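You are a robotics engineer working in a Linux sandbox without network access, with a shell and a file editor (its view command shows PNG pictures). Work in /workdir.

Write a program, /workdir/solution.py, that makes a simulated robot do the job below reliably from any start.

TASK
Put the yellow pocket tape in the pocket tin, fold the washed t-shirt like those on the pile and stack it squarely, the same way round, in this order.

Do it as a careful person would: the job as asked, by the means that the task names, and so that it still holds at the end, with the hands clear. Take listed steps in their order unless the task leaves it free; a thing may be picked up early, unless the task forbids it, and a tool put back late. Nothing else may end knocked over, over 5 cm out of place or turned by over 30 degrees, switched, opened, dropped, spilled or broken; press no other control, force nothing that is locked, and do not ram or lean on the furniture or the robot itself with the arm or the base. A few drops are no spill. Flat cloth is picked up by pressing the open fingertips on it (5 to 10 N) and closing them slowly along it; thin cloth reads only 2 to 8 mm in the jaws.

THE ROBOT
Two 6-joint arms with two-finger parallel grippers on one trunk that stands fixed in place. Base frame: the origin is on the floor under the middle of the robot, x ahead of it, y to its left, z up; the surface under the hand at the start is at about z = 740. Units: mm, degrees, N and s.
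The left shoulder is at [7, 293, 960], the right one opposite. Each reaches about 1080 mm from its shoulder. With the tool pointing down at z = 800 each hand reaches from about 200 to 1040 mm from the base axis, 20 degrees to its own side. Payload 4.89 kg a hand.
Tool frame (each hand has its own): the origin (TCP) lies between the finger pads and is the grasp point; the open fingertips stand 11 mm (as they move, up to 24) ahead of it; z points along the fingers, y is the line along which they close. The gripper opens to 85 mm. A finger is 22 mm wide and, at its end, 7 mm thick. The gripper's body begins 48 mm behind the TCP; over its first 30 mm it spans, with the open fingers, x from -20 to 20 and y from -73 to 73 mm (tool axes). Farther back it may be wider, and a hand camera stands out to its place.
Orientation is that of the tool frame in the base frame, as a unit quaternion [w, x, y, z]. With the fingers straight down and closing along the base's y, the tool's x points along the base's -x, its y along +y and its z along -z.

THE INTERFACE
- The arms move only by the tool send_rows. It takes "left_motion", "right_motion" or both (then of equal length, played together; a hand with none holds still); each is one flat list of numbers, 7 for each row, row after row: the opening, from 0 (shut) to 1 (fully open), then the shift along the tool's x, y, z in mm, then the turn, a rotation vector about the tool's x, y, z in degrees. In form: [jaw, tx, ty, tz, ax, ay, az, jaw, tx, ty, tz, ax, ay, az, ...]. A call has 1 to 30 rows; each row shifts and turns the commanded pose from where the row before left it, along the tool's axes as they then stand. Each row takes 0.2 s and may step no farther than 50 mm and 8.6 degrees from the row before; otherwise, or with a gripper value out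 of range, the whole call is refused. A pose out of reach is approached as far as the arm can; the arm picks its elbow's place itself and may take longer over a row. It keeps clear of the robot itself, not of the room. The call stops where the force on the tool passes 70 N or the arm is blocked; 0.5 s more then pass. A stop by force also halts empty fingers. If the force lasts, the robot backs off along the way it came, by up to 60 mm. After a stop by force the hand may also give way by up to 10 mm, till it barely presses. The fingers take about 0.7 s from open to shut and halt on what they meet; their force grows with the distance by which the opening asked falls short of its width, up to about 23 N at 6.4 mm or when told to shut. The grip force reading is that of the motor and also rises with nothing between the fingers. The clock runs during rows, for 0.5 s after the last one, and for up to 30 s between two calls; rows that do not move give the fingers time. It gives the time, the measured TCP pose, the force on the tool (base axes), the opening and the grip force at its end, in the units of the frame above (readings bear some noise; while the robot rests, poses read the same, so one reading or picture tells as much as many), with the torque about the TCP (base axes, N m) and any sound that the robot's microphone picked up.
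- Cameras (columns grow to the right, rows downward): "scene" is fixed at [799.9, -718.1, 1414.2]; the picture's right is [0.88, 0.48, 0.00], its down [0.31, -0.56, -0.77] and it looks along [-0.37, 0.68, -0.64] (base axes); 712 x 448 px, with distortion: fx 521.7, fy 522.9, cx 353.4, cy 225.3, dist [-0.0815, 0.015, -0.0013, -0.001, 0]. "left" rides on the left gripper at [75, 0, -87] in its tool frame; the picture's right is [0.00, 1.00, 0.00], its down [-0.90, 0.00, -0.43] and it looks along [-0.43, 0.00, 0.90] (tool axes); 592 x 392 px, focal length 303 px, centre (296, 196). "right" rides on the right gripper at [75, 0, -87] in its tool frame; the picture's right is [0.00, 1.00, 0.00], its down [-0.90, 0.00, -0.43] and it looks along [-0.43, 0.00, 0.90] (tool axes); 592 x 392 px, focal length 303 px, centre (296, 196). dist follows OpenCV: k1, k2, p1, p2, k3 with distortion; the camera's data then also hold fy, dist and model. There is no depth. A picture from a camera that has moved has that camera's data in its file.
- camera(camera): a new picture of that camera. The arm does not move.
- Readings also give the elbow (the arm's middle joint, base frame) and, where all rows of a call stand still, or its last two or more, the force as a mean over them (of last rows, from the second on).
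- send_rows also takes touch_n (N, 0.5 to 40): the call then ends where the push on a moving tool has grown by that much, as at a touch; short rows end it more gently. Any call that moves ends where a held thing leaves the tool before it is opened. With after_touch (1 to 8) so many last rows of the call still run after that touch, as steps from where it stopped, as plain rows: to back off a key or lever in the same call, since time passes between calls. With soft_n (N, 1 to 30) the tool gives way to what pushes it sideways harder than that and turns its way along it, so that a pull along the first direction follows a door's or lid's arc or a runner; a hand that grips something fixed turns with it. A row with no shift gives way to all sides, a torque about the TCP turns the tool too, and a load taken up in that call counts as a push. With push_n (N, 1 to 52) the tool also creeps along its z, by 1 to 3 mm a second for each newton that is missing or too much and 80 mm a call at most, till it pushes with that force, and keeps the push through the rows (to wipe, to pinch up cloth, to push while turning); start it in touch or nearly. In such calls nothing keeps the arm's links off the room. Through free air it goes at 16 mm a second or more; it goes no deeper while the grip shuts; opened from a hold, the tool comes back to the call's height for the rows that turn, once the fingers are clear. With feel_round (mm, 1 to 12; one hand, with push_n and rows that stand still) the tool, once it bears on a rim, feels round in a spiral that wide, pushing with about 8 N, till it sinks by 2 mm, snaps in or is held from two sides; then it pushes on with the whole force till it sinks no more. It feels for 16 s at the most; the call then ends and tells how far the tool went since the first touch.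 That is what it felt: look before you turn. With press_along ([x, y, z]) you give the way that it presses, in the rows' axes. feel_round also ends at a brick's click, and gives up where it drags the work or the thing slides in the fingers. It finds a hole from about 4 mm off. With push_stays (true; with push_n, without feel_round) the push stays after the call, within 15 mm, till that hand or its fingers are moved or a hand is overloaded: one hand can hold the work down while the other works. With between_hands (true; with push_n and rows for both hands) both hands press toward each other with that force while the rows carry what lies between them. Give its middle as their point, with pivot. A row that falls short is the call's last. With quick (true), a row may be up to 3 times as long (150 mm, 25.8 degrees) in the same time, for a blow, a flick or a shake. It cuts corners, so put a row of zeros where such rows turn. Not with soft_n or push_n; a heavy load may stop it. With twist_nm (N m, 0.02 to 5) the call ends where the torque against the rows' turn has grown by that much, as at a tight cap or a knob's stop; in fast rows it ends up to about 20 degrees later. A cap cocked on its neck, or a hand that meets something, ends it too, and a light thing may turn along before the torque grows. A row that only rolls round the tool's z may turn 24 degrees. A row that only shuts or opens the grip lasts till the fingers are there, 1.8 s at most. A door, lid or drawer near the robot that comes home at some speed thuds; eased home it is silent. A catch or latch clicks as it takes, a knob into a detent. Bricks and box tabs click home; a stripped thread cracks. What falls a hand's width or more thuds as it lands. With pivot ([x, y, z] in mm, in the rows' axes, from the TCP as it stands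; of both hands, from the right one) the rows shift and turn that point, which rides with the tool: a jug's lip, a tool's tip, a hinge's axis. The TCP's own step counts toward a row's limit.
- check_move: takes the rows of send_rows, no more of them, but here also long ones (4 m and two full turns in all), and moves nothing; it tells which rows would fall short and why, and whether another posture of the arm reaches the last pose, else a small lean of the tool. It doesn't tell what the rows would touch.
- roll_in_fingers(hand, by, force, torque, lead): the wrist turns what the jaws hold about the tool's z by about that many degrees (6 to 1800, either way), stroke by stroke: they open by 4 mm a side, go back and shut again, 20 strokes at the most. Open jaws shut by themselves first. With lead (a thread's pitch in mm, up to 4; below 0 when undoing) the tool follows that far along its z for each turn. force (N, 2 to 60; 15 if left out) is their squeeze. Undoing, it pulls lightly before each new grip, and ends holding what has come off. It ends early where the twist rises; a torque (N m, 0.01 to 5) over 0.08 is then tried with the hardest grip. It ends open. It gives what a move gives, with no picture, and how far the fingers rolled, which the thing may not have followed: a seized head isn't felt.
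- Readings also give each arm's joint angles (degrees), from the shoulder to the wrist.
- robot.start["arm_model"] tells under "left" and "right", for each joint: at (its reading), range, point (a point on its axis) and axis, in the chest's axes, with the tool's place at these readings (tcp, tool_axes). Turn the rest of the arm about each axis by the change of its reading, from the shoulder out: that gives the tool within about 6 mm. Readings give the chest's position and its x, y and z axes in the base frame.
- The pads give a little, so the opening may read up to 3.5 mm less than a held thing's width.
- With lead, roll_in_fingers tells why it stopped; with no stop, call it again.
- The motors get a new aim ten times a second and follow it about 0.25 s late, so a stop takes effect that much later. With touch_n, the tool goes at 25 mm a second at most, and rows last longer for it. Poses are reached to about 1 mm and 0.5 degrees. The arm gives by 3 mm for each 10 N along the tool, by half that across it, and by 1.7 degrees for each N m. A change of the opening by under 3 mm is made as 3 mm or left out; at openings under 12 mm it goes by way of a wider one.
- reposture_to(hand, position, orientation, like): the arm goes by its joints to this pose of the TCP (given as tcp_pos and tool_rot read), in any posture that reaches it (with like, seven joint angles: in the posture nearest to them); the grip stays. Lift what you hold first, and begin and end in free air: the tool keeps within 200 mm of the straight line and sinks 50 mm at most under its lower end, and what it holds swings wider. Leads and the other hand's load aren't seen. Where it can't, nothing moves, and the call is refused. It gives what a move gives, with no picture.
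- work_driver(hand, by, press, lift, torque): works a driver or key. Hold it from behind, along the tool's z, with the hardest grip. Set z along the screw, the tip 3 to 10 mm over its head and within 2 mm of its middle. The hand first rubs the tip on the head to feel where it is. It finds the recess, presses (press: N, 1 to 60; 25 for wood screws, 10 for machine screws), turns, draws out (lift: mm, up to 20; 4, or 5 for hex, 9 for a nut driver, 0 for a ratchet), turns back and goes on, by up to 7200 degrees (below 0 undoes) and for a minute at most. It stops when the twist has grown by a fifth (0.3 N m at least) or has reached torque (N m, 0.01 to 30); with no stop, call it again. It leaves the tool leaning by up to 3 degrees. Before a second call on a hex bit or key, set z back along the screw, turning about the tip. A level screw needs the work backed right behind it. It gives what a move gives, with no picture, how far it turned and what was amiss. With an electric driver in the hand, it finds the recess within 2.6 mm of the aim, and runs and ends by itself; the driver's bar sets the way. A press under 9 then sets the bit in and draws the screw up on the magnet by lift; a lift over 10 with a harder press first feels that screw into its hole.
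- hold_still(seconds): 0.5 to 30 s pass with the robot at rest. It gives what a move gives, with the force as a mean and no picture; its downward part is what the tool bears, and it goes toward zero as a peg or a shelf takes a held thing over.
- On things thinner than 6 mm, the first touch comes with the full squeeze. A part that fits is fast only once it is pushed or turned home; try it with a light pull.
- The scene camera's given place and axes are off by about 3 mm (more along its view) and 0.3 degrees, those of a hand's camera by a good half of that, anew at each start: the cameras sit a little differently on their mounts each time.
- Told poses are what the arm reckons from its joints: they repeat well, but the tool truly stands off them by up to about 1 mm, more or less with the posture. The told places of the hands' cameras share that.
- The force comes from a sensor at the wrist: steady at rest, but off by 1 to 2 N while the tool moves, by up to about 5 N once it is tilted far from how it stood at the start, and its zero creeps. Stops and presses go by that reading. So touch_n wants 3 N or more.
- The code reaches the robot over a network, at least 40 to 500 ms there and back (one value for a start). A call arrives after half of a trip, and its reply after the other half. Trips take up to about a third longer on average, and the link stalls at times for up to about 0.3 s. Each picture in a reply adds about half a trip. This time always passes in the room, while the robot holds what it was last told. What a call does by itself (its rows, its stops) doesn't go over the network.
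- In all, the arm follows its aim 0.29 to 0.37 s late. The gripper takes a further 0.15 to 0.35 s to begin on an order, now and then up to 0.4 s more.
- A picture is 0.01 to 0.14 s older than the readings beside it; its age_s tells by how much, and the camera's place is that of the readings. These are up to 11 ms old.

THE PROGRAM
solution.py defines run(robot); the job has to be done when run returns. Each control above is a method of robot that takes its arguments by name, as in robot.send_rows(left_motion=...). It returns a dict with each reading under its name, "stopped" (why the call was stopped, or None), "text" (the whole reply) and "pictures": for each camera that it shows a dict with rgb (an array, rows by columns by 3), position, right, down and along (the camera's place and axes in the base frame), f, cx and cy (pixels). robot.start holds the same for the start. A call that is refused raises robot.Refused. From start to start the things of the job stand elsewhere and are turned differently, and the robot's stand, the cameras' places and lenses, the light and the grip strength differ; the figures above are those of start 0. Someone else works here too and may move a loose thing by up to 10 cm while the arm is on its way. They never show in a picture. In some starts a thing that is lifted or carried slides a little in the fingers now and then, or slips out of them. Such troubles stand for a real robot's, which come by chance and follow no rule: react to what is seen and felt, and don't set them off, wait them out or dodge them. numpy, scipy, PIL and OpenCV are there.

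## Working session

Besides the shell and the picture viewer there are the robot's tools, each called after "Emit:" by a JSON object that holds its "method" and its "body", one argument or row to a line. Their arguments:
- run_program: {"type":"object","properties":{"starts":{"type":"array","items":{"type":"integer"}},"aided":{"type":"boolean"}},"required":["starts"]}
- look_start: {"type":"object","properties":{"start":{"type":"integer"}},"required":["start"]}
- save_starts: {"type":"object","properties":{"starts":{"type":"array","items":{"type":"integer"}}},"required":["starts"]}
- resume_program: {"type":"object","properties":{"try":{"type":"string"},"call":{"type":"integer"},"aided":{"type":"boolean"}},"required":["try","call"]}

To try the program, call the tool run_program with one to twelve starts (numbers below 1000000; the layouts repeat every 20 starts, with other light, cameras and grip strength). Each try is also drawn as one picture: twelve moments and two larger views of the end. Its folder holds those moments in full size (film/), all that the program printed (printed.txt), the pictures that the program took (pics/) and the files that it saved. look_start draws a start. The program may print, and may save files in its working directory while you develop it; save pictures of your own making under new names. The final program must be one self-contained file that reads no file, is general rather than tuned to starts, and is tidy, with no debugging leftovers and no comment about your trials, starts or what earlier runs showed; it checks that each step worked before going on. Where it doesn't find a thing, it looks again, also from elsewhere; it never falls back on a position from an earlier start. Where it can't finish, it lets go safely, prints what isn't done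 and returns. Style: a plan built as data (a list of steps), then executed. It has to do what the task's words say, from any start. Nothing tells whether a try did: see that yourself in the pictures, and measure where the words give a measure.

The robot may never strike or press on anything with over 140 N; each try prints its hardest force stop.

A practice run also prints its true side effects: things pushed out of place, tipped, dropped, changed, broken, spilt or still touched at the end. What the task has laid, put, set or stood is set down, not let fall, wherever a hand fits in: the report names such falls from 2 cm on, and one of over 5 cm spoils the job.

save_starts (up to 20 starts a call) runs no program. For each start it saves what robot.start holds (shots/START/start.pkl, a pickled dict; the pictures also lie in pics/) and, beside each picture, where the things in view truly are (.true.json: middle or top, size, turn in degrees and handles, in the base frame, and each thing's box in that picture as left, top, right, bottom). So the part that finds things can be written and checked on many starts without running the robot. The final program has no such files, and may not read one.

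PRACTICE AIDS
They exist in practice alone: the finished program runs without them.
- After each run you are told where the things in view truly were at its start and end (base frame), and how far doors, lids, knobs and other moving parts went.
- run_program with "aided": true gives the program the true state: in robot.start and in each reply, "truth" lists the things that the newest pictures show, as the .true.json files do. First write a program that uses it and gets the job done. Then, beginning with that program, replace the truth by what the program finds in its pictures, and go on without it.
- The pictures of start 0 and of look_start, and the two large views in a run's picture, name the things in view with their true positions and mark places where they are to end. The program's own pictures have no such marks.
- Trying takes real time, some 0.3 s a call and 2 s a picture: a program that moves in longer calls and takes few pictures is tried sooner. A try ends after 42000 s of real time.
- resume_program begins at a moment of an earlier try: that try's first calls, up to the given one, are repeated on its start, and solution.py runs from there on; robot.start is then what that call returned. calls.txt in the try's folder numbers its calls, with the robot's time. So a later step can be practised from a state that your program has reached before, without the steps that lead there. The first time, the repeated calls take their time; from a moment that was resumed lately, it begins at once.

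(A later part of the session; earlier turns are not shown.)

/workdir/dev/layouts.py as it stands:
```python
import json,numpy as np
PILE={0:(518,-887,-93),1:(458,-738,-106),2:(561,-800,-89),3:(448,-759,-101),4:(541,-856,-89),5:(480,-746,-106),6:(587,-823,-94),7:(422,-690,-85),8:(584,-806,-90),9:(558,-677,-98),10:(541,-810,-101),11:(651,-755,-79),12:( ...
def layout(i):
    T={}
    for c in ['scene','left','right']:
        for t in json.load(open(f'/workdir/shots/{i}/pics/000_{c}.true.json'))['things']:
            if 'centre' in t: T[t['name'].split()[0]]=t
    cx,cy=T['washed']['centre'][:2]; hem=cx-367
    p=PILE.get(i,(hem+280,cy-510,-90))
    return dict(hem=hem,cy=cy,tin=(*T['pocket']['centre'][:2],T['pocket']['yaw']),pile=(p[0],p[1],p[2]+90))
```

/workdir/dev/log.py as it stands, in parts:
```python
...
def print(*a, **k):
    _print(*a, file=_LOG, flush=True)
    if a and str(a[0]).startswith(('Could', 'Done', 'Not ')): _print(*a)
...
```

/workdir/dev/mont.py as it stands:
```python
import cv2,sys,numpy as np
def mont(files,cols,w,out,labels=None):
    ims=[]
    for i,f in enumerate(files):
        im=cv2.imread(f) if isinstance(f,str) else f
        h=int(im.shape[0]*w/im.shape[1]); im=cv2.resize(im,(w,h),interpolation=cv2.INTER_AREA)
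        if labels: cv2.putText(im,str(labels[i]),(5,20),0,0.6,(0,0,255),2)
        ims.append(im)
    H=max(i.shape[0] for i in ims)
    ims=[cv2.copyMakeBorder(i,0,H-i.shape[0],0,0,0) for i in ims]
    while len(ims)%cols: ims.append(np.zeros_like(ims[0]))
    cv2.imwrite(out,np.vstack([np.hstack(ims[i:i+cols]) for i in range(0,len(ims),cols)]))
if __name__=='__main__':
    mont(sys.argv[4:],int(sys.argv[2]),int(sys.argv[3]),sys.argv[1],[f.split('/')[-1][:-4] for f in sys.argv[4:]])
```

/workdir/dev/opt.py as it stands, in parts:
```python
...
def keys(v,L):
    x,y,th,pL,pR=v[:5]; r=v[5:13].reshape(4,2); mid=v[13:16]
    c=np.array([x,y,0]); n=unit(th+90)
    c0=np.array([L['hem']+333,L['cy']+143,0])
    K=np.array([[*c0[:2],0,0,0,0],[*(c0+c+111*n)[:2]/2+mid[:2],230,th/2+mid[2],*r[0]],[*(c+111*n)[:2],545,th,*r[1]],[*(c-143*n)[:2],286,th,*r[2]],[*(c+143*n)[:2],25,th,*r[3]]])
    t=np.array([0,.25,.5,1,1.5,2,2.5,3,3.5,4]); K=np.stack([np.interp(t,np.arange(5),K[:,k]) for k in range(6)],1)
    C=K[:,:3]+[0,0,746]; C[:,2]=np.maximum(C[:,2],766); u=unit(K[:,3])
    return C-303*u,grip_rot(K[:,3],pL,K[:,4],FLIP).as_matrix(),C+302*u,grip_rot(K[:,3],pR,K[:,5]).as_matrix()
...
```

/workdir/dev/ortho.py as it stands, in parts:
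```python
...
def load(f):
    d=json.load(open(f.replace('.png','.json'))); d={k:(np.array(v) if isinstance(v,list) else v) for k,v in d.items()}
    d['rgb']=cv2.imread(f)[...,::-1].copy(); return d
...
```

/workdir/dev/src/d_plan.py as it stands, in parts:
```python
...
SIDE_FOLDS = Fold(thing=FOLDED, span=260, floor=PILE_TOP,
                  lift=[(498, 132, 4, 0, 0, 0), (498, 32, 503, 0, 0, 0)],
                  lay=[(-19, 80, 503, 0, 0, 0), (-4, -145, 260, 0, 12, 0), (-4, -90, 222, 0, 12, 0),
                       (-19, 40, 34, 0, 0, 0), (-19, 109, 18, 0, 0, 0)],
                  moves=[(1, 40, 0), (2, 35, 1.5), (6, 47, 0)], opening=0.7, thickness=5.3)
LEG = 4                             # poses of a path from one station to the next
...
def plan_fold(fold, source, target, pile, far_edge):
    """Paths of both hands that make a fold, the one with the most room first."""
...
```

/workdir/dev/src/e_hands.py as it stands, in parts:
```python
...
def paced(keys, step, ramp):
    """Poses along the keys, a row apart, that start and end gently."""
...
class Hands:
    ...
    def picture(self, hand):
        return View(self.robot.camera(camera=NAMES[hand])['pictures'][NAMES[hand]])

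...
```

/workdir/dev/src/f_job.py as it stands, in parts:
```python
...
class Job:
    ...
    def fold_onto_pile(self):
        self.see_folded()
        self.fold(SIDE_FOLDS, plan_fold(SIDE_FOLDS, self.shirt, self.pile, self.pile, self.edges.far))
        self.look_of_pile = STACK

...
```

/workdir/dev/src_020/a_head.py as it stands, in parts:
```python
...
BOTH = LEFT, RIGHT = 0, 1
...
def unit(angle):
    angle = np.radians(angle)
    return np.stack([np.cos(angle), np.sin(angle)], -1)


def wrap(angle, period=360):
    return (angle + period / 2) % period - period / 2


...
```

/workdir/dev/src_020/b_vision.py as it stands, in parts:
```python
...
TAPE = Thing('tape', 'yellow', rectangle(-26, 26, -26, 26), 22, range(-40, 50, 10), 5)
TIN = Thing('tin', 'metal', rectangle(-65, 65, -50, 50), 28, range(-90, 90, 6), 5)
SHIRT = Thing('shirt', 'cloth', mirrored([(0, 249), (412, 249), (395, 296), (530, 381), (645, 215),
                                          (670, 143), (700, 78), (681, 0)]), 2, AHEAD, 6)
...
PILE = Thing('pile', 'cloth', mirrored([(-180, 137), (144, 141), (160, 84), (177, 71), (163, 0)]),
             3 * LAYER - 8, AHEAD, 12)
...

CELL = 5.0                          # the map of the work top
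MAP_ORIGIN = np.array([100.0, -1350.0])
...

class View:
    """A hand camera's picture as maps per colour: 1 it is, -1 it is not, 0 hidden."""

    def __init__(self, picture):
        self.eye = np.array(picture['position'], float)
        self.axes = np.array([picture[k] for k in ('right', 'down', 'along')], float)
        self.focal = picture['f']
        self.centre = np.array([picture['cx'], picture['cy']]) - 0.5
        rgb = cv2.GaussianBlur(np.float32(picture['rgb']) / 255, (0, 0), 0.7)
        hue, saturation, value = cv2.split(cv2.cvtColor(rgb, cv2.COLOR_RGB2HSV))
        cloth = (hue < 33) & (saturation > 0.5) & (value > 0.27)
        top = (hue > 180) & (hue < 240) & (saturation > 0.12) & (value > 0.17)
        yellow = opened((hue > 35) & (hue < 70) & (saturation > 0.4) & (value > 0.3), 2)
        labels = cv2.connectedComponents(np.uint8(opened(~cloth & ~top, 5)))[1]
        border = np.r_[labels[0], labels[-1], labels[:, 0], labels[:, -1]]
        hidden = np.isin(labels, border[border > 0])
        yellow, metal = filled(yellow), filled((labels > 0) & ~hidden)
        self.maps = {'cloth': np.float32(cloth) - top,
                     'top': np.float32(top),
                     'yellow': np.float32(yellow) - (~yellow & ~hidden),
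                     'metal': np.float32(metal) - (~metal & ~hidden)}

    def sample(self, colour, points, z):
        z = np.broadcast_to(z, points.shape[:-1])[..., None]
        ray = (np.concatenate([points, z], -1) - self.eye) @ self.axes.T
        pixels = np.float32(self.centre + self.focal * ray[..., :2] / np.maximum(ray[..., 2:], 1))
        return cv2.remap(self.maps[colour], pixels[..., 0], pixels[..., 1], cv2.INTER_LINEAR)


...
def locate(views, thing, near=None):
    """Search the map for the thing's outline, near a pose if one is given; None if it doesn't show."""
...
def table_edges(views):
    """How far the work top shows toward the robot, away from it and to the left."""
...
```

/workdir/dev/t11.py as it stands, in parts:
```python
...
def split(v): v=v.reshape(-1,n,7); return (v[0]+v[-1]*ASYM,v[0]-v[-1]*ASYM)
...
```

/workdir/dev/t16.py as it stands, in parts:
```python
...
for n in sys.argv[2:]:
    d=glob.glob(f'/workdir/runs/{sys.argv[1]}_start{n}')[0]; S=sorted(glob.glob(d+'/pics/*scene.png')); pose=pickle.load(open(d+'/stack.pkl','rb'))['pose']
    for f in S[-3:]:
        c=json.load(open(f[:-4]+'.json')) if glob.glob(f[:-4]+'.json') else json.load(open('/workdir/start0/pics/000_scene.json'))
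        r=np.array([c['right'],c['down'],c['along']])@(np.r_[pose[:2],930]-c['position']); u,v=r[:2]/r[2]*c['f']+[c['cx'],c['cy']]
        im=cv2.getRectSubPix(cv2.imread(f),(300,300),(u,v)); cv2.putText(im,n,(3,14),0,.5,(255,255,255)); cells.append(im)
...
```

```bash
cd /workdir/dev; OMP_NUM_THREADS=1 python pk3.py 022; grep found ../runs/022_start3000/log.txt | cut -c1-100; ls ../runs/022_start3000 ../runs/022_start3000/pics | head -60
```

```text
   found tape [394.6  -0.3  -2.1] shift None []
   found tin None shift None []
   found shirt [ 234.5 -342.3    0. ] shift None 
   found pile [ 515.2 -890.8   -3.4] shift None []
   found tape [394.6  -0.3  -2.1] shift None []
   found tin None shift None []
   found shirt [ 234.2 -342.2   -0. ] shift None 
   found pile [ 514.7 -890.9   -3.3] shift None []
   found tape [394.9   0.4  -2.2] shift None []
   found tin None shift None []
   found shirt [ 234.8 -341.2   -0.2] shift None 
   found pile [ 514.  -891.2   -2.9] shift None []
   found tape [395.7  -0.9  -2.2] shift None []
   found tin None shift None []
   found shirt [ 234.9 -341.9   -0.1] shift None 
   found pile [ 515.2 -890.6   -3.4] shift None []
   found tape [395.7  -0.9  -2.2] shift None []
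   found tin None shift None []
   found shirt [ 234.5 -341.6   -0.2] shift None 
   found pile [ 514.9 -890.9   -3.3] shift None []
   found tape [395.8   0.2  -1.9] shift None []
   found tin None shift None []
   found shirt [ 234.8 -340.4   -0.3] shift None 
   found pile [ 513.8 -891.3   -2.9] shift None []
../runs/022_start3000:
calls.txt
film
film.png
log.txt
pics
printed.txt
solution.py

../runs/022_start3000/pics:
000_left.json
000_left.png
000_right.json
000_right.png
000_scene.json
000_scene.png
002_left.json
002_left.png
003_right.json
003_right.png
006_left.json
006_left.png
007_right.json
007_right.png
010_left.json
010_left.png
011_right.json
011_right.png
014_left.json
014_left.png
015_right.json
015_right.png
018_left.json
018_left.png
019_right.json
019_right.png
021_left.json
021_left.png
022_right.json
022_right.png
025_left.json
025_left.png
026_right.json
026_right.png
029_left.json
029_left.png
030_right.json
030_right.png
```

View /workdir/dev/a.png

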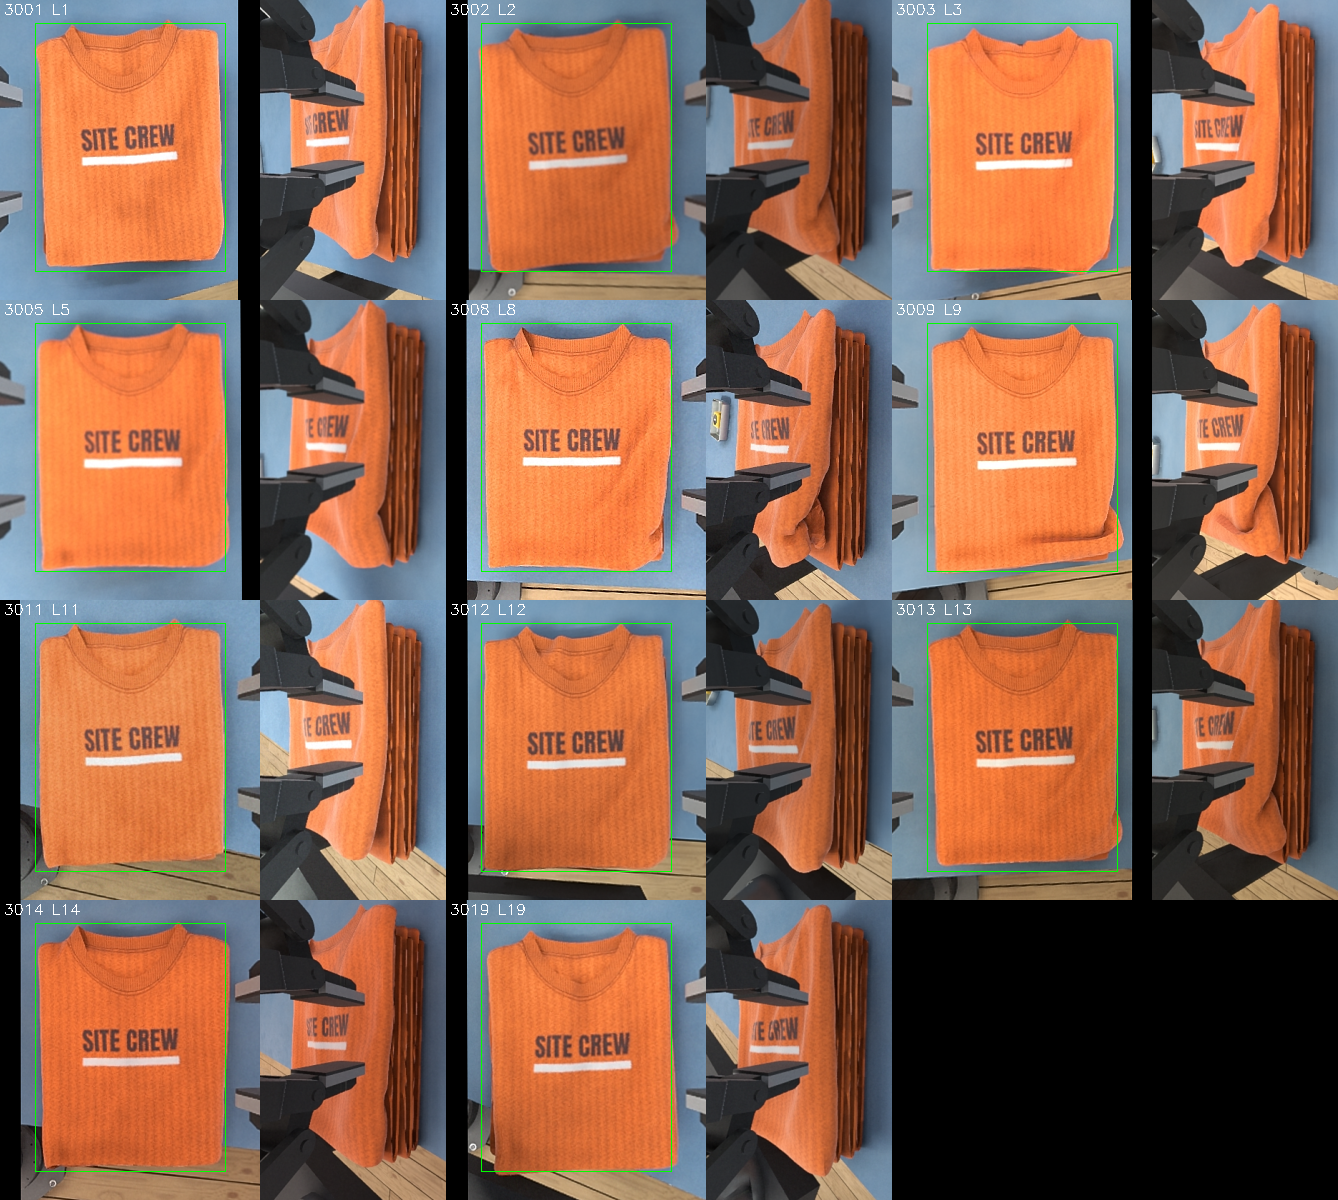

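```bash
cd /workdir/dev; cat t18.py | head -30; OMP_NUM_THREADS=1 python t18.py 022 3001 3002 3003 3005 3008 3009 3011 3012 3013 3014 3019; cp a.png b.png; cat > t20.py <<'E'
import sys,json,glob
exec(''.join(open(f'/workdir/dev/src/{f}.py').read() for f in ('a_head','b_vision')))
from mont import mont
d='/workdir/runs/022_start3000/pics/'; cells=[]
for n in ('002_left','006_left','014_left'):
    c=json.load(open(d+n+'.json')); im=cv2.imread(d+n+'.png'); c['rgb']=im[...,::-1]
    if 'f' not in c: print(c.keys())
    v=View(c); m=v.maps['metal']; cells+=[im,cv2.cvtColor(np.uint8(127+127*m),cv2.COLOR_GRAY2BGR)]
mont(cells,2,592,'/workdir/dev/a.png')
E
python t20.py
```

```text
import sys,glob,pickle,json,re,numpy as np,cv2
from mont import mont
from pk3 import ortho
cells=[]
for n in sys.argv[2:]:
    d=glob.glob(f'/workdir/runs/{sys.argv[1]}_start{n}')[0]; log=open(d+'/log.txt').read()
    pose=[float(v) for v in re.findall(r'found half-folded shirt \[([^\]]*)\]',log)[-1].split()]
    R=sorted(glob.glob(d+'/pics/*')); L=[i for i,f in enumerate(R) if f.endswith('left.png')][-1]; f=[f for f in R[:L] if f.endswith('right.png')][-1]
    c=json.load(open(f[:-4]+'.json')); c['rgb']=cv2.imread(f)[...,::-1]
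    im=ortho(c,pose,748,'',res=1.5,s0=300,s1=730,w=340); g=cv2.GaussianBlur(np.float32(im[...,1:]).mean(2),(0,0),2.0); m=np.median(g[120:250,100:350])
    im=cv2.cvtColor(np.uint8(np.clip(128+(g/m-1)*900,0,255)),cv2.COLOR_GRAY2BGR); cv2.putText(im,n,(3,14),0,.5,(0,255,0))
    cells.append(im)
mont(cells,4,cells[0].shape[1],'a.png')
```

View /workdir/dev/b.png

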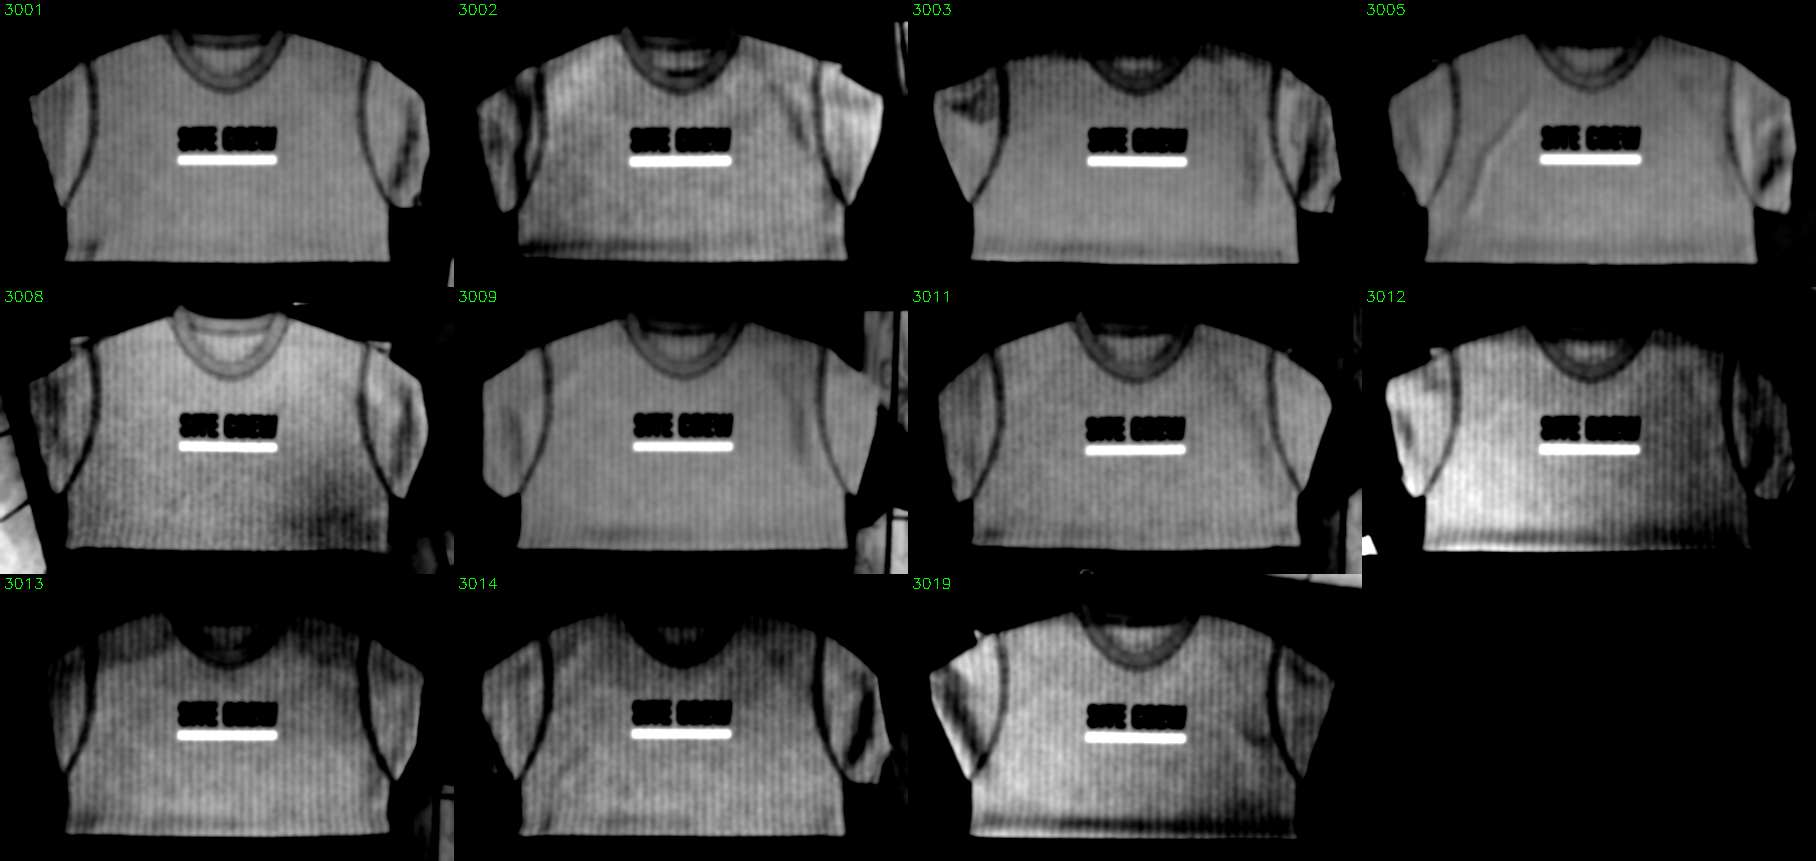

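View /workdir/dev/a.png

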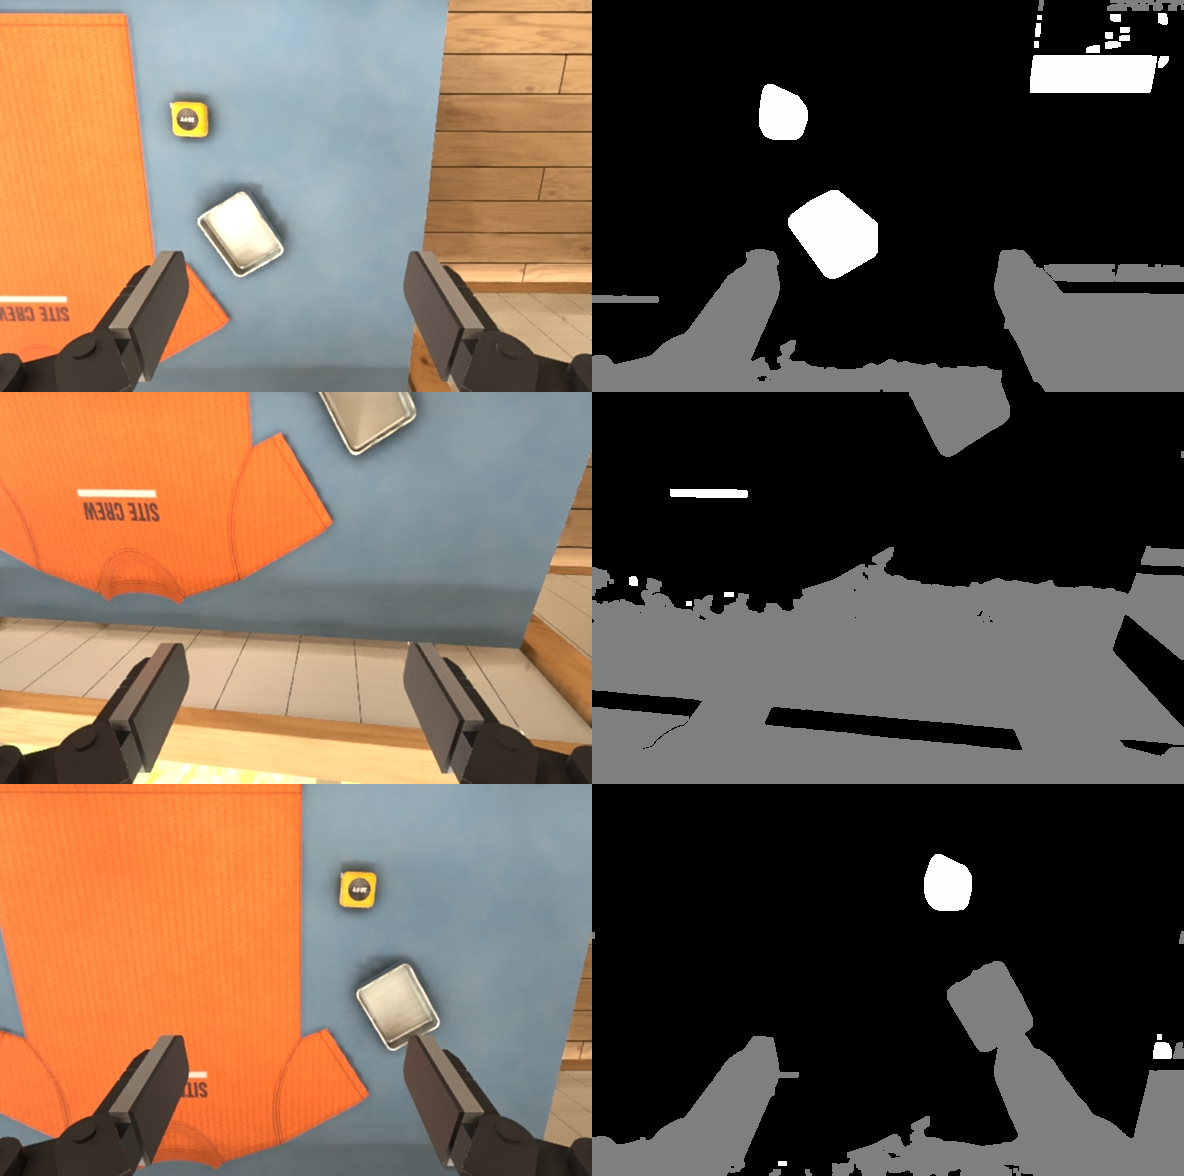

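Emit:
{"method": "save_starts", "body": {
  "starts": [5000,5021,5042,5063,5084,5105,5126,5147,5168,5189,5210,5231,5252,5273,5294,5315,5336,5357,5378,5399]
}}

```text
shots/5000: start.pkl, pics/000_scene.true.json, pics/000_right.true.json, pics/000_left.true.json
shots/5021: start.pkl, pics/000_scene.true.json, pics/000_right.true.json, pics/000_left.true.json
shots/5042: start.pkl, pics/000_scene.true.json, pics/000_right.true.json, pics/000_left.true.json
shots/5063: start.pkl, pics/000_scene.true.json, pics/000_right.true.json, pics/000_left.true.json
shots/5084: start.pkl, pics/000_scene.true.json, pics/000_right.true.json, pics/000_left.true.json
shots/5105: start.pkl, pics/000_scene.true.json, pics/000_right.true.json, pics/000_left.true.json
shots/5126: start.pkl, pics/000_scene.true.json, pics/000_right.true.json, pics/000_left.true.json
shots/5147: start.pkl, pics/000_scene.true.json, pics/000_right.true.json, pics/000_left.true.json
shots/5168: start.pkl, pics/000_scene.true.json, pics/000_right.true.json, pics/000_left.true.json
shots/5189: start.pkl, pics/000_scene.true.json, pics/000_right.true.json, pics/000_left.true.json
shots/5210: start.pkl, pics/000_scene.true.json, pics/000_right.true.json, pics/000_left.true.json
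shots/5231: start.pkl, pics/000_scene.true.json, pics/000_right.true.json, pics/000_left.true.json
shots/5252: start.pkl, pics/000_scene.true.json, pics/000_right.true.json, pics/000_left.true.json
shots/5273: start.pkl, pics/000_scene.true.json, pics/000_right.true.json, pics/000_left.true.json
shots/5294: start.pkl, pics/000_scene.true.json, pics/000_right.true.json, pics/000_left.true.json
shots/5315: start.pkl, pics/000_scene.true.json, pics/000_right.true.json, pics/000_left.true.json
shots/5336: start.pkl, pics/000_scene.true.json, pics/000_right.true.json, pics/000_left.true.json
shots/5357: start.pkl, pics/000_scene.true.json, pics/000_right.true.json, pics/000_left.true.json
shots/5378: start.pkl, pics/000_scene.true.json, pics/000_right.true.json, pics/000_left.true.json
shots/5399: start.pkl, pics/000_scene.true.json, pics/000_right.true.json, pics/000_left.true.json
```

Emit:
{"method": "save_starts", "body": {
  "starts": [6000,6021,6042,6063,6084,6105,6126,6147,6168,6189,6210,6231,6252,6273,6294,6315,6336,6357,6378,6399]
}}

```text
shots/6000: start.pkl, pics/000_scene.true.json, pics/000_right.true.json, pics/000_left.true.json
shots/6021: start.pkl, pics/000_scene.true.json, pics/000_right.true.json, pics/000_left.true.json
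shots/6042: start.pkl, pics/000_scene.true.json, pics/000_right.true.json, pics/000_left.true.json
shots/6063: start.pkl, pics/000_scene.true.json, pics/000_right.true.json, pics/000_left.true.json
shots/6084: start.pkl, pics/000_scene.true.json, pics/000_right.true.json, pics/000_left.true.json
shots/6105: start.pkl, pics/000_scene.true.json, pics/000_right.true.json, pics/000_left.true.json
shots/6126: start.pkl, pics/000_scene.true.json, pics/000_right.true.json, pics/000_left.true.json
shots/6147: start.pkl, pics/000_scene.true.json, pics/000_right.true.json, pics/000_left.true.json
shots/6168: start.pkl, pics/000_scene.true.json, pics/000_right.true.json, pics/000_left.true.json
shots/6189: start.pkl, pics/000_scene.true.json, pics/000_right.true.json, pics/000_left.true.json
shots/6210: start.pkl, pics/000_scene.true.json, pics/000_right.true.json, pics/000_left.true.json
shots/6231: start.pkl, pics/000_scene.true.json, pics/000_right.true.json, pics/000_left.true.json
shots/6252: start.pkl, pics/000_scene.true.json, pics/000_right.true.json, pics/000_left.true.json
shots/6273: start.pkl, pics/000_scene.true.json, pics/000_right.true.json, pics/000_left.true.json
shots/6294: start.pkl, pics/000_scene.true.json, pics/000_right.true.json, pics/000_left.true.json
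shots/6315: start.pkl, pics/000_scene.true.json, pics/000_right.true.json, pics/000_left.true.json
shots/6336: start.pkl, pics/000_scene.true.json, pics/000_right.true.json, pics/000_left.true.json
shots/6357: start.pkl, pics/000_scene.true.json, pics/000_right.true.json, pics/000_left.true.json
shots/6378: start.pkl, pics/000_scene.true.json, pics/000_right.true.json, pics/000_left.true.json
shots/6399: start.pkl, pics/000_scene.true.json, pics/000_right.true.json, pics/000_left.true.json
```

```bash
cd /workdir/dev; cat test_vis.py; cat views.py; ls /workdir/shots | wc -l
```

```text
import sys,pickle,time
exec(''.join(open(f'/workdir/dev/src/{f}.py').read() for f in ('a_head','b_vision','c_arm')))
from views import views
from layouts import layout
for k in range(20):
    d=views(k); L=layout(k); s=pickle.load(open(f'/workdir/shots/{k}/start.pkl','rb'))
    V=[View(d['left']),View(d['right'])]; V2=V+[View(s['pictures'][h]) for h in NAMES]
    t=[t for t in d['truth'] if 'tape' in t['name']][0]
    T=dict(tape=(*t['centre'][:2],t['yaw']),tin=L['tin'],shirt=(L['hem'],L['cy'],0),pile=L['pile'])
    out=[]; t0=time.time()
    for th,per in ((TAPE,90),(TIN,180),(SHIRT,360),(PILE,360)):
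        p=locate(V2 if th is SHIRT else V,th)
        out.append('%s %s'%(th.name,None if p is None else '%5.1f %5.1f %5.1f'%(*(p-T[th.name])[:2],wrap((p-T[th.name])[2],per))))
    print(k,' | '.join(out),np.array(table_depth(V2))-L['hem'],'%.1f'%(time.time()-t0))
import pickle,numpy as np
def views(k):
    d=pickle.load(open(f'/workdir/runs/{"006" if k<12 else "008"}_start{k}/views.pkl','rb'))
    for h in ('left','right'):
        d[h]={a:(np.array(v) if isinstance(v,list) else v) for a,v in d[h].items()}
    return d
60
```

```bash
cd /workdir/dev; cat > t21.py <<'E'
import glob,numpy as np,cv2,json
np.set_printoptions(linewidth=200,suppress=True,precision=2)
R=[]
for d in sorted(glob.glob('/workdir/shots/*'))+sorted(glob.glob('/workdir/runs/02[02]_*')):
  for cam in ('left','right'):
    im=cv2.GaussianBlur(np.float32(cv2.imread(d+f'/pics/000_{cam}.png')[...,::-1])/255,(0,0),.7)
    h,s,v=cv2.split(cv2.cvtColor(im,cv2.COLOR_RGB2HSV))
    top=(h>170)&(h<250)&(s>.1)&(v>.25); cl=(h<33)&(s>.6)&(v>.3)
    if top.mean()<.02 or cl.mean()<.02: continue
    t=np.median(im[top],0); c=np.median(im[cl],0)
    R.append((d.split('/')[-1]+cam[0],*t,np.median(h[top]),np.median(s[top]),*c,np.median(h[cl]),np.median(s[cl])))
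A=np.array([r[1:] for r in R]); print(len(A)); print(np.percentile(A,[0,5,50,95,100],axis=0))
for i in np.argsort(A[:,4])[[0,1,2,3,4,5,-2,-1]]: print(R[i][0],A[i])
im=np.float32(cv2.imread('/workdir/runs/022_start3000/pics/002_left.png')[...,::-1])/255
im=cv2.GaussianBlur(im,(0,0),.7); hsv=cv2.cvtColor(im,cv2.COLOR_RGB2HSV)
for x in range(255,295,2): print(x,im[222,x],hsv[222,x])
E
python t21.py
```

```text
168
[[  0.26   0.33   0.38 198.77   0.15   0.68   0.33   0.15  17.93   0.62]
 [  0.34   0.42   0.47 203.01   0.22   0.77   0.38   0.19  18.46   0.65]
 [  0.4    0.5    0.58 207.45   0.3    0.9    0.47   0.25  20.17   0.72]
 [  0.5    0.6    0.7  211.11   0.37   0.99   0.58   0.34  22.27   0.77]
 [  0.55   0.67   0.78 213.29   0.42   1.     0.65   0.38  27.72   0.79]]
5147r [  0.44   0.48   0.52 210.1    0.15   0.97   0.44   0.2   18.42   0.79]
022_start3000l [  0.52   0.59   0.62 198.77   0.16   1.     0.52   0.25  22.23   0.75]
020_start2007l [  0.44   0.5    0.54 200.72   0.18   0.97   0.45   0.21  19.13   0.78]
5063r [  0.4    0.46   0.5  204.68   0.19   0.9    0.44   0.21  19.67   0.77]
5189r [  0.55   0.62   0.68 208.47   0.19   1.     0.59   0.31  24.87   0.69]
5105r [  0.44   0.49   0.54 208.22   0.19   0.98   0.47   0.23  19.21   0.77]
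5084l [  0.34   0.47   0.58 208.65   0.41   0.79   0.43   0.25  20.15   0.68]
6000l [  0.36   0.48   0.61 210.01   0.42   0.81   0.44   0.26  19.9    0.68]
255 [1.   1.   0.93] [60.73  0.07  1.  ]
257 [1.  1.  0.9] [60.06  0.1   1.  ]
259 [1.   0.99 0.87] [56.02  0.13  1.  ]
261 [1.   0.97 0.85] [50.29  0.15  1.  ]
263 [0.99 0.95 0.83] [44.63  0.16  0.99]
265 [0.83 0.8  0.71] [42.84  0.14  0.83]
267 [0.45 0.46 0.44] [85.15  0.05  0.46]
269 [0.37 0.4  0.41] [191.52   0.11   0.41]
271 [0.31 0.35 0.35] [191.74   0.12   0.35]
273 [0.34 0.37 0.38] [188.79   0.11   0.38]
275 [0.38 0.42 0.43] [193.69   0.11   0.43]
277 [0.43 0.47 0.48] [192.94   0.11   0.48]
279 [0.44 0.48 0.5 ] [196.52   0.12   0.5 ]
281 [0.44 0.48 0.5 ] [195.8    0.11   0.5 ]
283 [0.46 0.51 0.52] [193.26   0.11   0.52]
285 [0.51 0.56 0.58] [194.07   0.12   0.58]
287 [0.55 0.6  0.63] [197.15   0.13   0.63]
289 [0.57 0.63 0.66] [198.9    0.14   0.66]
291 [0.59 0.65 0.68] [200.12   0.14   0.68]
293 [0.59 0.66 0.69] [198.52   0.14   0.69]
```

```bash
cd /workdir/dev; python - <<'E'
def sub(f,a,b):
    s=open('src/'+f).read(); assert s.count(a)==1,(f,a,s.count(a)); open('src/'+f,'w').write(s.replace(a,b))
sub('b_vision.py',"""class View:""","""def balanced(rgb):
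    \"\"\"A picture without its colour cast and exposure, going by the blue of the work top.\"\"\"
    red, green, blue = cv2.split(rgb)
    top = (blue > 1.04 * red) & (green > 1.02 * red) & (blue > 0.25)
    return rgb * np.float32(TOP_COLOUR / np.median(rgb[top], 0)) if top.mean() > 0.02 else rgb


class View:""")
sub('b_vision.py',"""rgb = cv2.GaussianBlur(np.float32(picture['rgb']) / 255, (0, 0), 0.7)""","""rgb = balanced(cv2.GaussianBlur(np.float32(picture['rgb']) / 255, (0, 0), 0.7))""")
sub('b_vision.py',"""(saturation > 0.12) & (value > 0.17)""","""(saturation > 0.15) & (value > 0.17)""")
sub('b_vision.py',"""CELL = 5.0 ""","""TOP_COLOUR = np.array([0.4, 0.5, 0.58])
CELL = 5.0 """)
E
cat > tv.py <<'E'
"""survey on the pictures of earlier runs; arg: colour cast"""
import sys,json,glob,re
src=sys.argv[1]
exec(''.join(open(f'/workdir/dev/{src}/{f}.py').read() for f in ('a_head','b_vision')))
from layouts import layout
from views import views as saved
np.set_printoptions(linewidth=200,suppress=True,precision=1)
cast=float(sys.argv[2])
def load(f):
    c=json.load(open(f[:-4]+'.json')); c['rgb']=np.clip(cv2.imread(f)[...,::-1]*np.array([1+cast,1,1-cast]),0,255); return View(c)
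E={}
for d in sorted(glob.glob('/workdir/runs/02[02]_*')+glob.glob('/workdir/runs/019_*')[:6]):
    n=int(d.split('start')[-1]); L=layout(n%20); t=[t for t in saved(n%20)['truth'] if 'tape' in t['name']][0]
    F=[f for f in sorted(glob.glob(d+'/pics/*.png')) if '000_' not in f]; V=[load(f) for f in F[:4]]
    T=dict(tape=(*t['centre'][:2],t['yaw']),tin=L['tin'],shirt=(L['hem'],L['cy'],0),pile=L['pile'])
    jobs=[(th.name,th,per,V,None) for th,per in ((TAPE,90),(TIN,180),(SHIRT,360),(PILE,360))]
    if n!=3000 and 'left' in F[4] and 'left' in F[5]: jobs+=[('tin1',TIN,180,[load(F[4])],np.array(T['tin'],float)),('tape1',TAPE,90,[load(F[5])],np.array(T['tape'],float))]
    for key,th,per,VV,near in jobs:
        p=locate(VV,th,near)
        if p is None: print(n,key,'none')
        else: e=p-T[th.name]; e[2]=wrap(e[2],per); E.setdefault(key,[]).append(e)
    e=table_edges(V); E.setdefault('edges',[]).append(np.array(e)-[L['hem'],L['hem'],L['cy']])
for k,v in E.items(): v=np.array(v); print(k,len(v),'min',v.min(0),'med',np.median(v,0),'max',v.max(0))
E
export OMP_NUM_THREADS=1; (python tv.py src_020 0 > o0.txt 2>&1 & python tv.py src 0 > o1.txt 2>&1; wait); cat o0.txt; echo; cat o1.txt;  (python tv.py src 0.06 > o0.txt 2>&1 & python tv.py src -0.1 > o1.txt 2>&1; wait); echo; cat o0.txt; echo; cat o1.txt
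```

```text
2008 tin none
3000 tin none
3008 tin none
tape 30 min [-1.7 -0.7 -1.2] med [1.8 1.6 0.1] max [3.9 5.1 1.4]
tin 27 min [-3.4 -3.5 -1. ] med [0.8 0.1 0. ] max [4.9 2.6 1. ]
shirt 30 min [-4.  -5.5 -0.4] med [-2.1  0.5 -0. ] max [1.4 4.8 0.4]
pile 30 min [-4.8 -6.6 -0.4] med [-1.7 -1.3  0.3] max [3.6 2.4 1. ]
tin1 27 min [-2.4 -2.6 -0.5] med [-0.1  0.  -0.1] max [3.  3.5 0.9]
tape1 27 min [-2.2 -1.9 -0.5] med [ 0.2 -0.1  0.3] max [4.  1.9 1.1]
edges 30 min [-38. 752. 730.] med [-38. 757. 735.] max [-18. 762. 740.]

2008 tin none
3008 tin none
tape 30 min [-1.6 -0.7 -1.1] med [ 1.8  1.6 -0. ] max [3.9 5.3 1.8]
tin 28 min [-3.3 -3.4 -0.6] med [ 0.9 -0.2 -0. ] max [4.7 3.  1.2]
shirt 30 min [-4.  -5.6 -0.3] med [-2.   0.3 -0. ] max [1.5 4.2 0.3]
pile 30 min [-4.8 -6.7 -0.4] med [-1.6 -1.3  0.3] max [3.6 2.3 1. ]
tin1 27 min [-2.2 -2.8 -0.5] med [-0.2 -0.1 -0.1] max [2.9 3.5 0.8]
tape1 27 min [-2.3 -1.9 -1. ] med [ 0.3 -0.1  0.2] max [3.7 1.8 1.3]
edges 30 min [-38. 752. 730.] med [-38. 757. 735.] max [-18. 762. 740.]

2008 tin none
3008 tin none
tape 30 min [-1.6 -0.7 -3.9] med [ 1.8  1.7 -0.1] max [3.9 5.3 1.6]
tin 28 min [-3.4 -3.6 -0.9] med [ 1.  -0.2 -0. ] max [5.6 3.  1.3]
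shirt 30 min [-4.1 -5.6 -0.3] med [-2.   0.3 -0. ] max [1.5 4.2 0.3]
pile 30 min [-4.7 -6.7 -0.4] med [-1.6 -1.3  0.3] max [3.6 2.3 1. ]
tin1 27 min [-2.1 -2.8 -0.5] med [-0.2 -0.1 -0.1] max [3.  3.5 0.8]
tape1 27 min [-2.3 -1.9 -1. ] med [ 0.3 -0.1  0.1] max [3.7 1.8 1.1]
edges 30 min [-38. 752. 730.] med [-38. 757. 735.] max [-18. 762. 740.]

2008 tin none
3008 tin none
tape 30 min [-1.7 -0.7 -0.8] med [1.8 1.6 0. ] max [3.9 5.4 1.8]
tin 28 min [-3.3 -3.4 -0.8] med [ 1.  -0.1  0. ] max [4.8 3.  1.3]
shirt 30 min [-4.  -5.6 -0.3] med [-2.1  0.3 -0. ] max [1.2 4.2 0.3]
pile 30 min [-4.8 -6.7 -0.4] med [-1.6 -1.3  0.3] max [3.5 2.3 1. ]
tin1 27 min [-2.2 -2.7 -0.5] med [-0.2 -0.  -0.1] max [3.  3.6 0.8]
tape1 27 min [-2.3 -1.7 -1. ] med [ 0.3 -0.1  0.2] max [3.8 1.8 0.9]
edges 30 min [-38. 752. 730.] med [-38. 757. 735.] max [-18. 762. 740.]
```

```bash
cd /workdir/dev; cat > t22.py <<'E'
import sys,re,glob
exec(''.join(open(f'/workdir/dev/src/{f}.py').read() for f in ('a_head','b_vision','c_arm','d_plan','e_hands')))
np.set_printoptions(linewidth=220,suppress=True,precision=0)
for n,res in zip((3001,3011,3012,3014,3019,3003,3002,3005,3013,3008,3009),'ok ok ok ok ok ok- bulge bulge bulge ruck pleat'.split()):
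    log=open(f'/workdir/runs/022_start{n}/log.txt').read(); num=lambda s:np.array([float(v) for v in s.split()])
    sh=num(re.findall(r'found half-folded shirt \[([^\]]*)\]',log)[-1]); pile=num(re.findall(r'found pile \[([^\]]*)\]',log)[-1]); far=float(re.findall(r'far=np.float64\(([\d.]*)',log)[0])
    P=plan_fold(SIDE_FOLDS,sh,pile,pile,far)[0]; out=[]
    for h in BOTH:
        o=[]
        for k in (0,2,3,4,5,6):
            p=P[LEG*k,h]; line=(sh if k<2 else pile)[2]
            o.append('%3.0f,%3.0f,%3.0f'%(p[4:]@unit(line),p[4:]@unit(line+90),wrap(p[3]-line,180)))
        out.append(' | '.join(o))
    w=re.findall(r'pinch<fold<fold_onto_pile.*?w([\d.]+).*?w([\d.]+)',log)[-1]
    print(n,res.ljust(5),'L',out[0],'rows',len(paced(P[2*LEG:],47,5)),w,'\n           R',out[1])
E
OMP_NUM_THREADS=1 python t22.py; grep -E "fold_onto|CHECK" ../runs/022_start3009/log.txt | cut -c1-220
```

```text
3001 ok    L  -0, -0, -0 |  12,-27, -0 |  11,-40, -0 |   9,-25, -0 |  -0, -1, -0 |  -1, -0, -0 rows 20 ('6.8', '8.4') 
           R   2,  0,  0 |   8, -3, -0 |   9, -5, -0 |   5, -3, -0 |   2, -0,  0 |   2, -0,  0
3011 ok    L   2, -0,  0 |  -3,-29,  0 |  10,-48,  0 |  12,-30,  0 |   3, -3,  0 |   3, -2,  0 rows 21 ('8.0', '8.0') 
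           R  -3,  0,  0 |  10, -3, -0 |   3,  2, -0 |   2, -4, -0 |  -5,  3, -0 |  -4,  1,  0
3012 ok    L   4,  0,  2 |  10,-32,  3 |   3,-40,  0 |   0,-25,  0 |  -6, -7,  0 |  -1, -4,  0 rows 20 ('8.4', '6.9') 
           R   9,  0, -0 |  11, -7,  0 |  11,-13,  0 |   9, -2,  0 |   0, -1,  0 |   5, -1, -0
3014 ok    L   1,  0,  0 |   6,-28,  1 |  12,-46,  0 |   7,-29,  0 |   0, -4,  0 |   1, -1,  0 rows 20 ('6.8', '8.0') 
           R  -1,  0,  0 |   9, -1,  0 |   9,-19,  0 |   3, -8,  0 |  -2,  2, -0 |  -2,  1,  0
3019 ok    L   4,  0,  1 |  -8,-30,  2 |  -1,-52,  0 |  -1,-34,  0 | -12,-13,  0 | -10,-10,  0 rows 20 ('6.8', '6.5') 
           R  10,  0, -0 |  11,  5,  0 | -11,-18,  0 |  -6, -2,  0 |  -1,  7,  0 |  -2,  8, -0
3003 ok-   L   4,  0, -0 |  12,-26, -0 |   7,-44, -0 |   5,-28, -0 |  -0, -4,  0 |   5,  0,  0 rows 20 ('8.8', '7.3') 
           R  19,  0,  0 |   9, -5,  0 |  14,-11,  0 |   6, -6, -0 |   6, -2, -0 |   9, -0, -0
3002 bulge L   0,  0, -0 |   2,-28, -0 |   6,-43, -0 |   5,-27, -0 |   1, -1, -0 |   0, -0, -0 rows 20 ('8.8', '8.0') 
           R   0,  0,  0 |   5, -3, -0 |   5, -3, -0 |   2, -1,  0 |  -0,  0,  0 |   0,  0,  0
3005 bulge L   1,  0,  0 |  13,-28,  0 |  17,-38,  0 |  14,-23,  0 |   1, -1,  0 |   1, -0,  0 rows 20 ('7.6', '8.4') 
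           R   1,  0,  0 |   7, -2,  0 |   6, -2, -0 |   2, -1,  0 |   1, -0,  0 |   1,  0,  0
3013 bulge L   1, -0,  0 |   3,-31,  0 |  10,-45,  0 |  11,-27,  0 |   1, -1,  0 |   1, -0,  0 rows 20 ('7.9', '6.7') 
           R   0, -0,  0 |   4, -3,  0 |   1,  1,  0 |   1, -2,  0 |   0, -0,  0 |   0, -0,  0
3008 ruck  L   0, -0,  0 |  10,-30,  0 |   8,-51,  0 |  12,-31,  0 |   1, -1,  0 |   0, -0,  0 rows 21 ('7.6', '7.3') 
           R -17,  0,  0 |   9,  5,  0 |   5, -8,  0 |  -2, -4,  0 | -16, -0,  0 | -16, -0,  0
3009 pleat L   1,  0,  0 |   7,-31,  0 |  15,-43,  0 |  13,-27,  0 |   1, -1,  0 |   1, -0,  0 rows 20 ('5.6', '8.0') 
           R   0,  0,  0 |   5, -1,  0 |   5, -1, -0 |   2, -1,  0 |   1, -0,  0 |   0, -0,  0
   CHECK [ 40.2  24.9 175.8 349.  272.2 435.2 164.2 227.2 433.3 212.  118.9] every row is in reach
138.7 (1563) travel<look<find<see_folded<fold_onto_pile | [ 450  330 1000    0    0    0] F[-1  0  1] w33.6 | [ 568  -40 1155   91    1  -12] F[0 0 1] w85.2 
147.6 (1587) travel<approach<fold<fold_onto_pile      | [695  61 895 -88   0   0] F[0 0 0] w59.6 | [ 704 -197  894  -88    0   -1] F[0 0 0] w59.2 
   CHECK [ 25.   24.4 307.4 407.4 272.  192.1  72.3 221.9 398.9 250.7 410.8] every row is in reach
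150.5 (1599) pinch<fold<fold_onto_pile                | [696  62 778 -89   0  -1] F[0 0 1] w59.6 | [ 704 -198  777  -88    0   -1] F[0 0 0] w59.2 
152.2 (1620) pinch<fold<fold_onto_pile                | [696  63 747 -88   0   0] F[-1  1  1] w59.6 | [ 705 -197  747  -88    0   -1] F[0 0 0] w59.2 
161.8 (2270) grip<pinch<fold<fold_onto_pile           | [696  62 745 -88   0   0] F[0 0 8] w5.6 | [ 706 -197  744  -88    0   -1] F[1 0 9] w8.0 
166.1 (2513) fold<fold_onto_pile                      | [ 599   61 1240  -88   -8   -2] F[ 0 -1  0] w5.6 | [ 604 -200 1239  -88   -1   -3] F[ 0  1 -1] w7.6 
171.0 (2744) fold<fold_onto_pile                      | [ 378 -345 1305   -8    1  -32] F[0 2 1] w5.2 | [ 636 -382 1303   -8    5   -2] F[-2  0  0] w7.6 
178.7 (3140) fold<fold_onto_pile                      | [ 382 -318  819   -8    0    0] F[ 2 -2  2] w5.2 | [ 641 -356  819   -8    1   -1] F[-1 -1  0] w7.6 
180.8 (3292) grip<release<fold<fold_onto_pile         | [ 382 -318  818   -8    0    0] F[0 0 0] w34.0 | [ 641 -356  819   -8    1    0] F[0 0 0] w34.4 
182.5 (3387) withdraw<release<fold<fold_onto_pile     | [ 383 -318  879   -8    0    0] F[-1  0 -1] w34.0 | [ 641 -356  878   -8    1    0] F[ 0  0 -1] w34.4 
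184.8 (3426) fold<fold_onto_pile                      | [ 371 -483  970   -8    7  -21] F[0 2 1] w34.0 | [ 628 -520  980   -8    2   -1] F[0 0 0] w34.4 
```

```bash
cd /workdir/dev; cat > t23.py <<'E'
import sys,re,glob,json,numpy as np,cv2
from mont import mont
unit=lambda a:np.array([np.cos(np.radians(a)),np.sin(np.radians(a))])
def sortho(f,pose,z,label,res=1.5,s0=-230,s1=220,t0=-195,t1=195):
    c=json.load(open(f[:-4]+'.json')); im=cv2.imread(f)
    S,T=np.meshgrid(np.arange(s1,s0,-res),np.arange(t1,t0,-res),indexing='ij')
    P=np.array(pose[:2])+S[...,None]*unit(pose[2])+T[...,None]*unit(pose[2]+90)
    r=(np.concatenate([P,np.full(S.shape+(1,),z)],-1)-c['position'])@np.array([c['right'],c['down'],c['along']]).T
    K=np.array([[c['f'],0,c['cx']-.5],[0,c.get('fy',c['f']),c['cy']-.5],[0,0,1]])
    uv=np.float32(cv2.projectPoints(r.reshape(-1,3),np.zeros(3),np.zeros(3),K,np.array(c.get('dist',[0.]*5)))[0].reshape(S.shape+(2,)))
    im=cv2.remap(im,uv[...,0],uv[...,1],cv2.INTER_CUBIC); cv2.putText(im,label,(3,14),0,0.5,(255,255,255),1); return im,c['position']
if __name__=='__main__':
  cells=[]
  for n in sys.argv[2:]:
    d=f'/workdir/runs/{sys.argv[1]}_start{n}'; log=open(d+'/log.txt').read(); num=lambda s:np.array([float(v) for v in s.split()])
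    pile=num(re.findall(r'found pile \[([^\]]*)\]',log)[-1]); f=sorted(glob.glob(d+'/pics/*scene.png'))[-2]
    im,p=sortho(f,pile,812,n); print(n,np.round(p),pile); cells.append(im)
  mont(cells,6,cells[0].shape[1],'a.png')
E
python t23.py 022 3001 3011 3012 3014 3019 3003 3002 3005 3013 3008 3009
```

```text
3001 [ 706. -374. 1540.] [ 472.2 -463.8  -15.9]
3011 [1163. -495. 1724.] [ 491.4 -398.4   12.4]
3012 [1023.   15. 1530.] [ 396.  -421.1    3.9]
3014 [1030.   30. 1523.] [ 453.5 -424.6    6.4]
3019 [1229. -134. 1758.] [ 405.2 -409.4   23.1]
3003 [ 954. -421. 1377.] [ 437.6 -463.9  -10.2]
3002 [ 212.  661. 1312.] [ 463.7 -421.6    1.3]
3005 [ 892.   62. 1533.] [ 531.8 -443.9  -13.4]
3013 [1343. -139. 1635.] [ 519.  -425.3   -2.4]
3008 [ 942. -286. 1535.] [ 540.7 -419.4    2.5]
3009 [ 974. -186. 1526.] [ 515.8 -445.8   -8.1]
```

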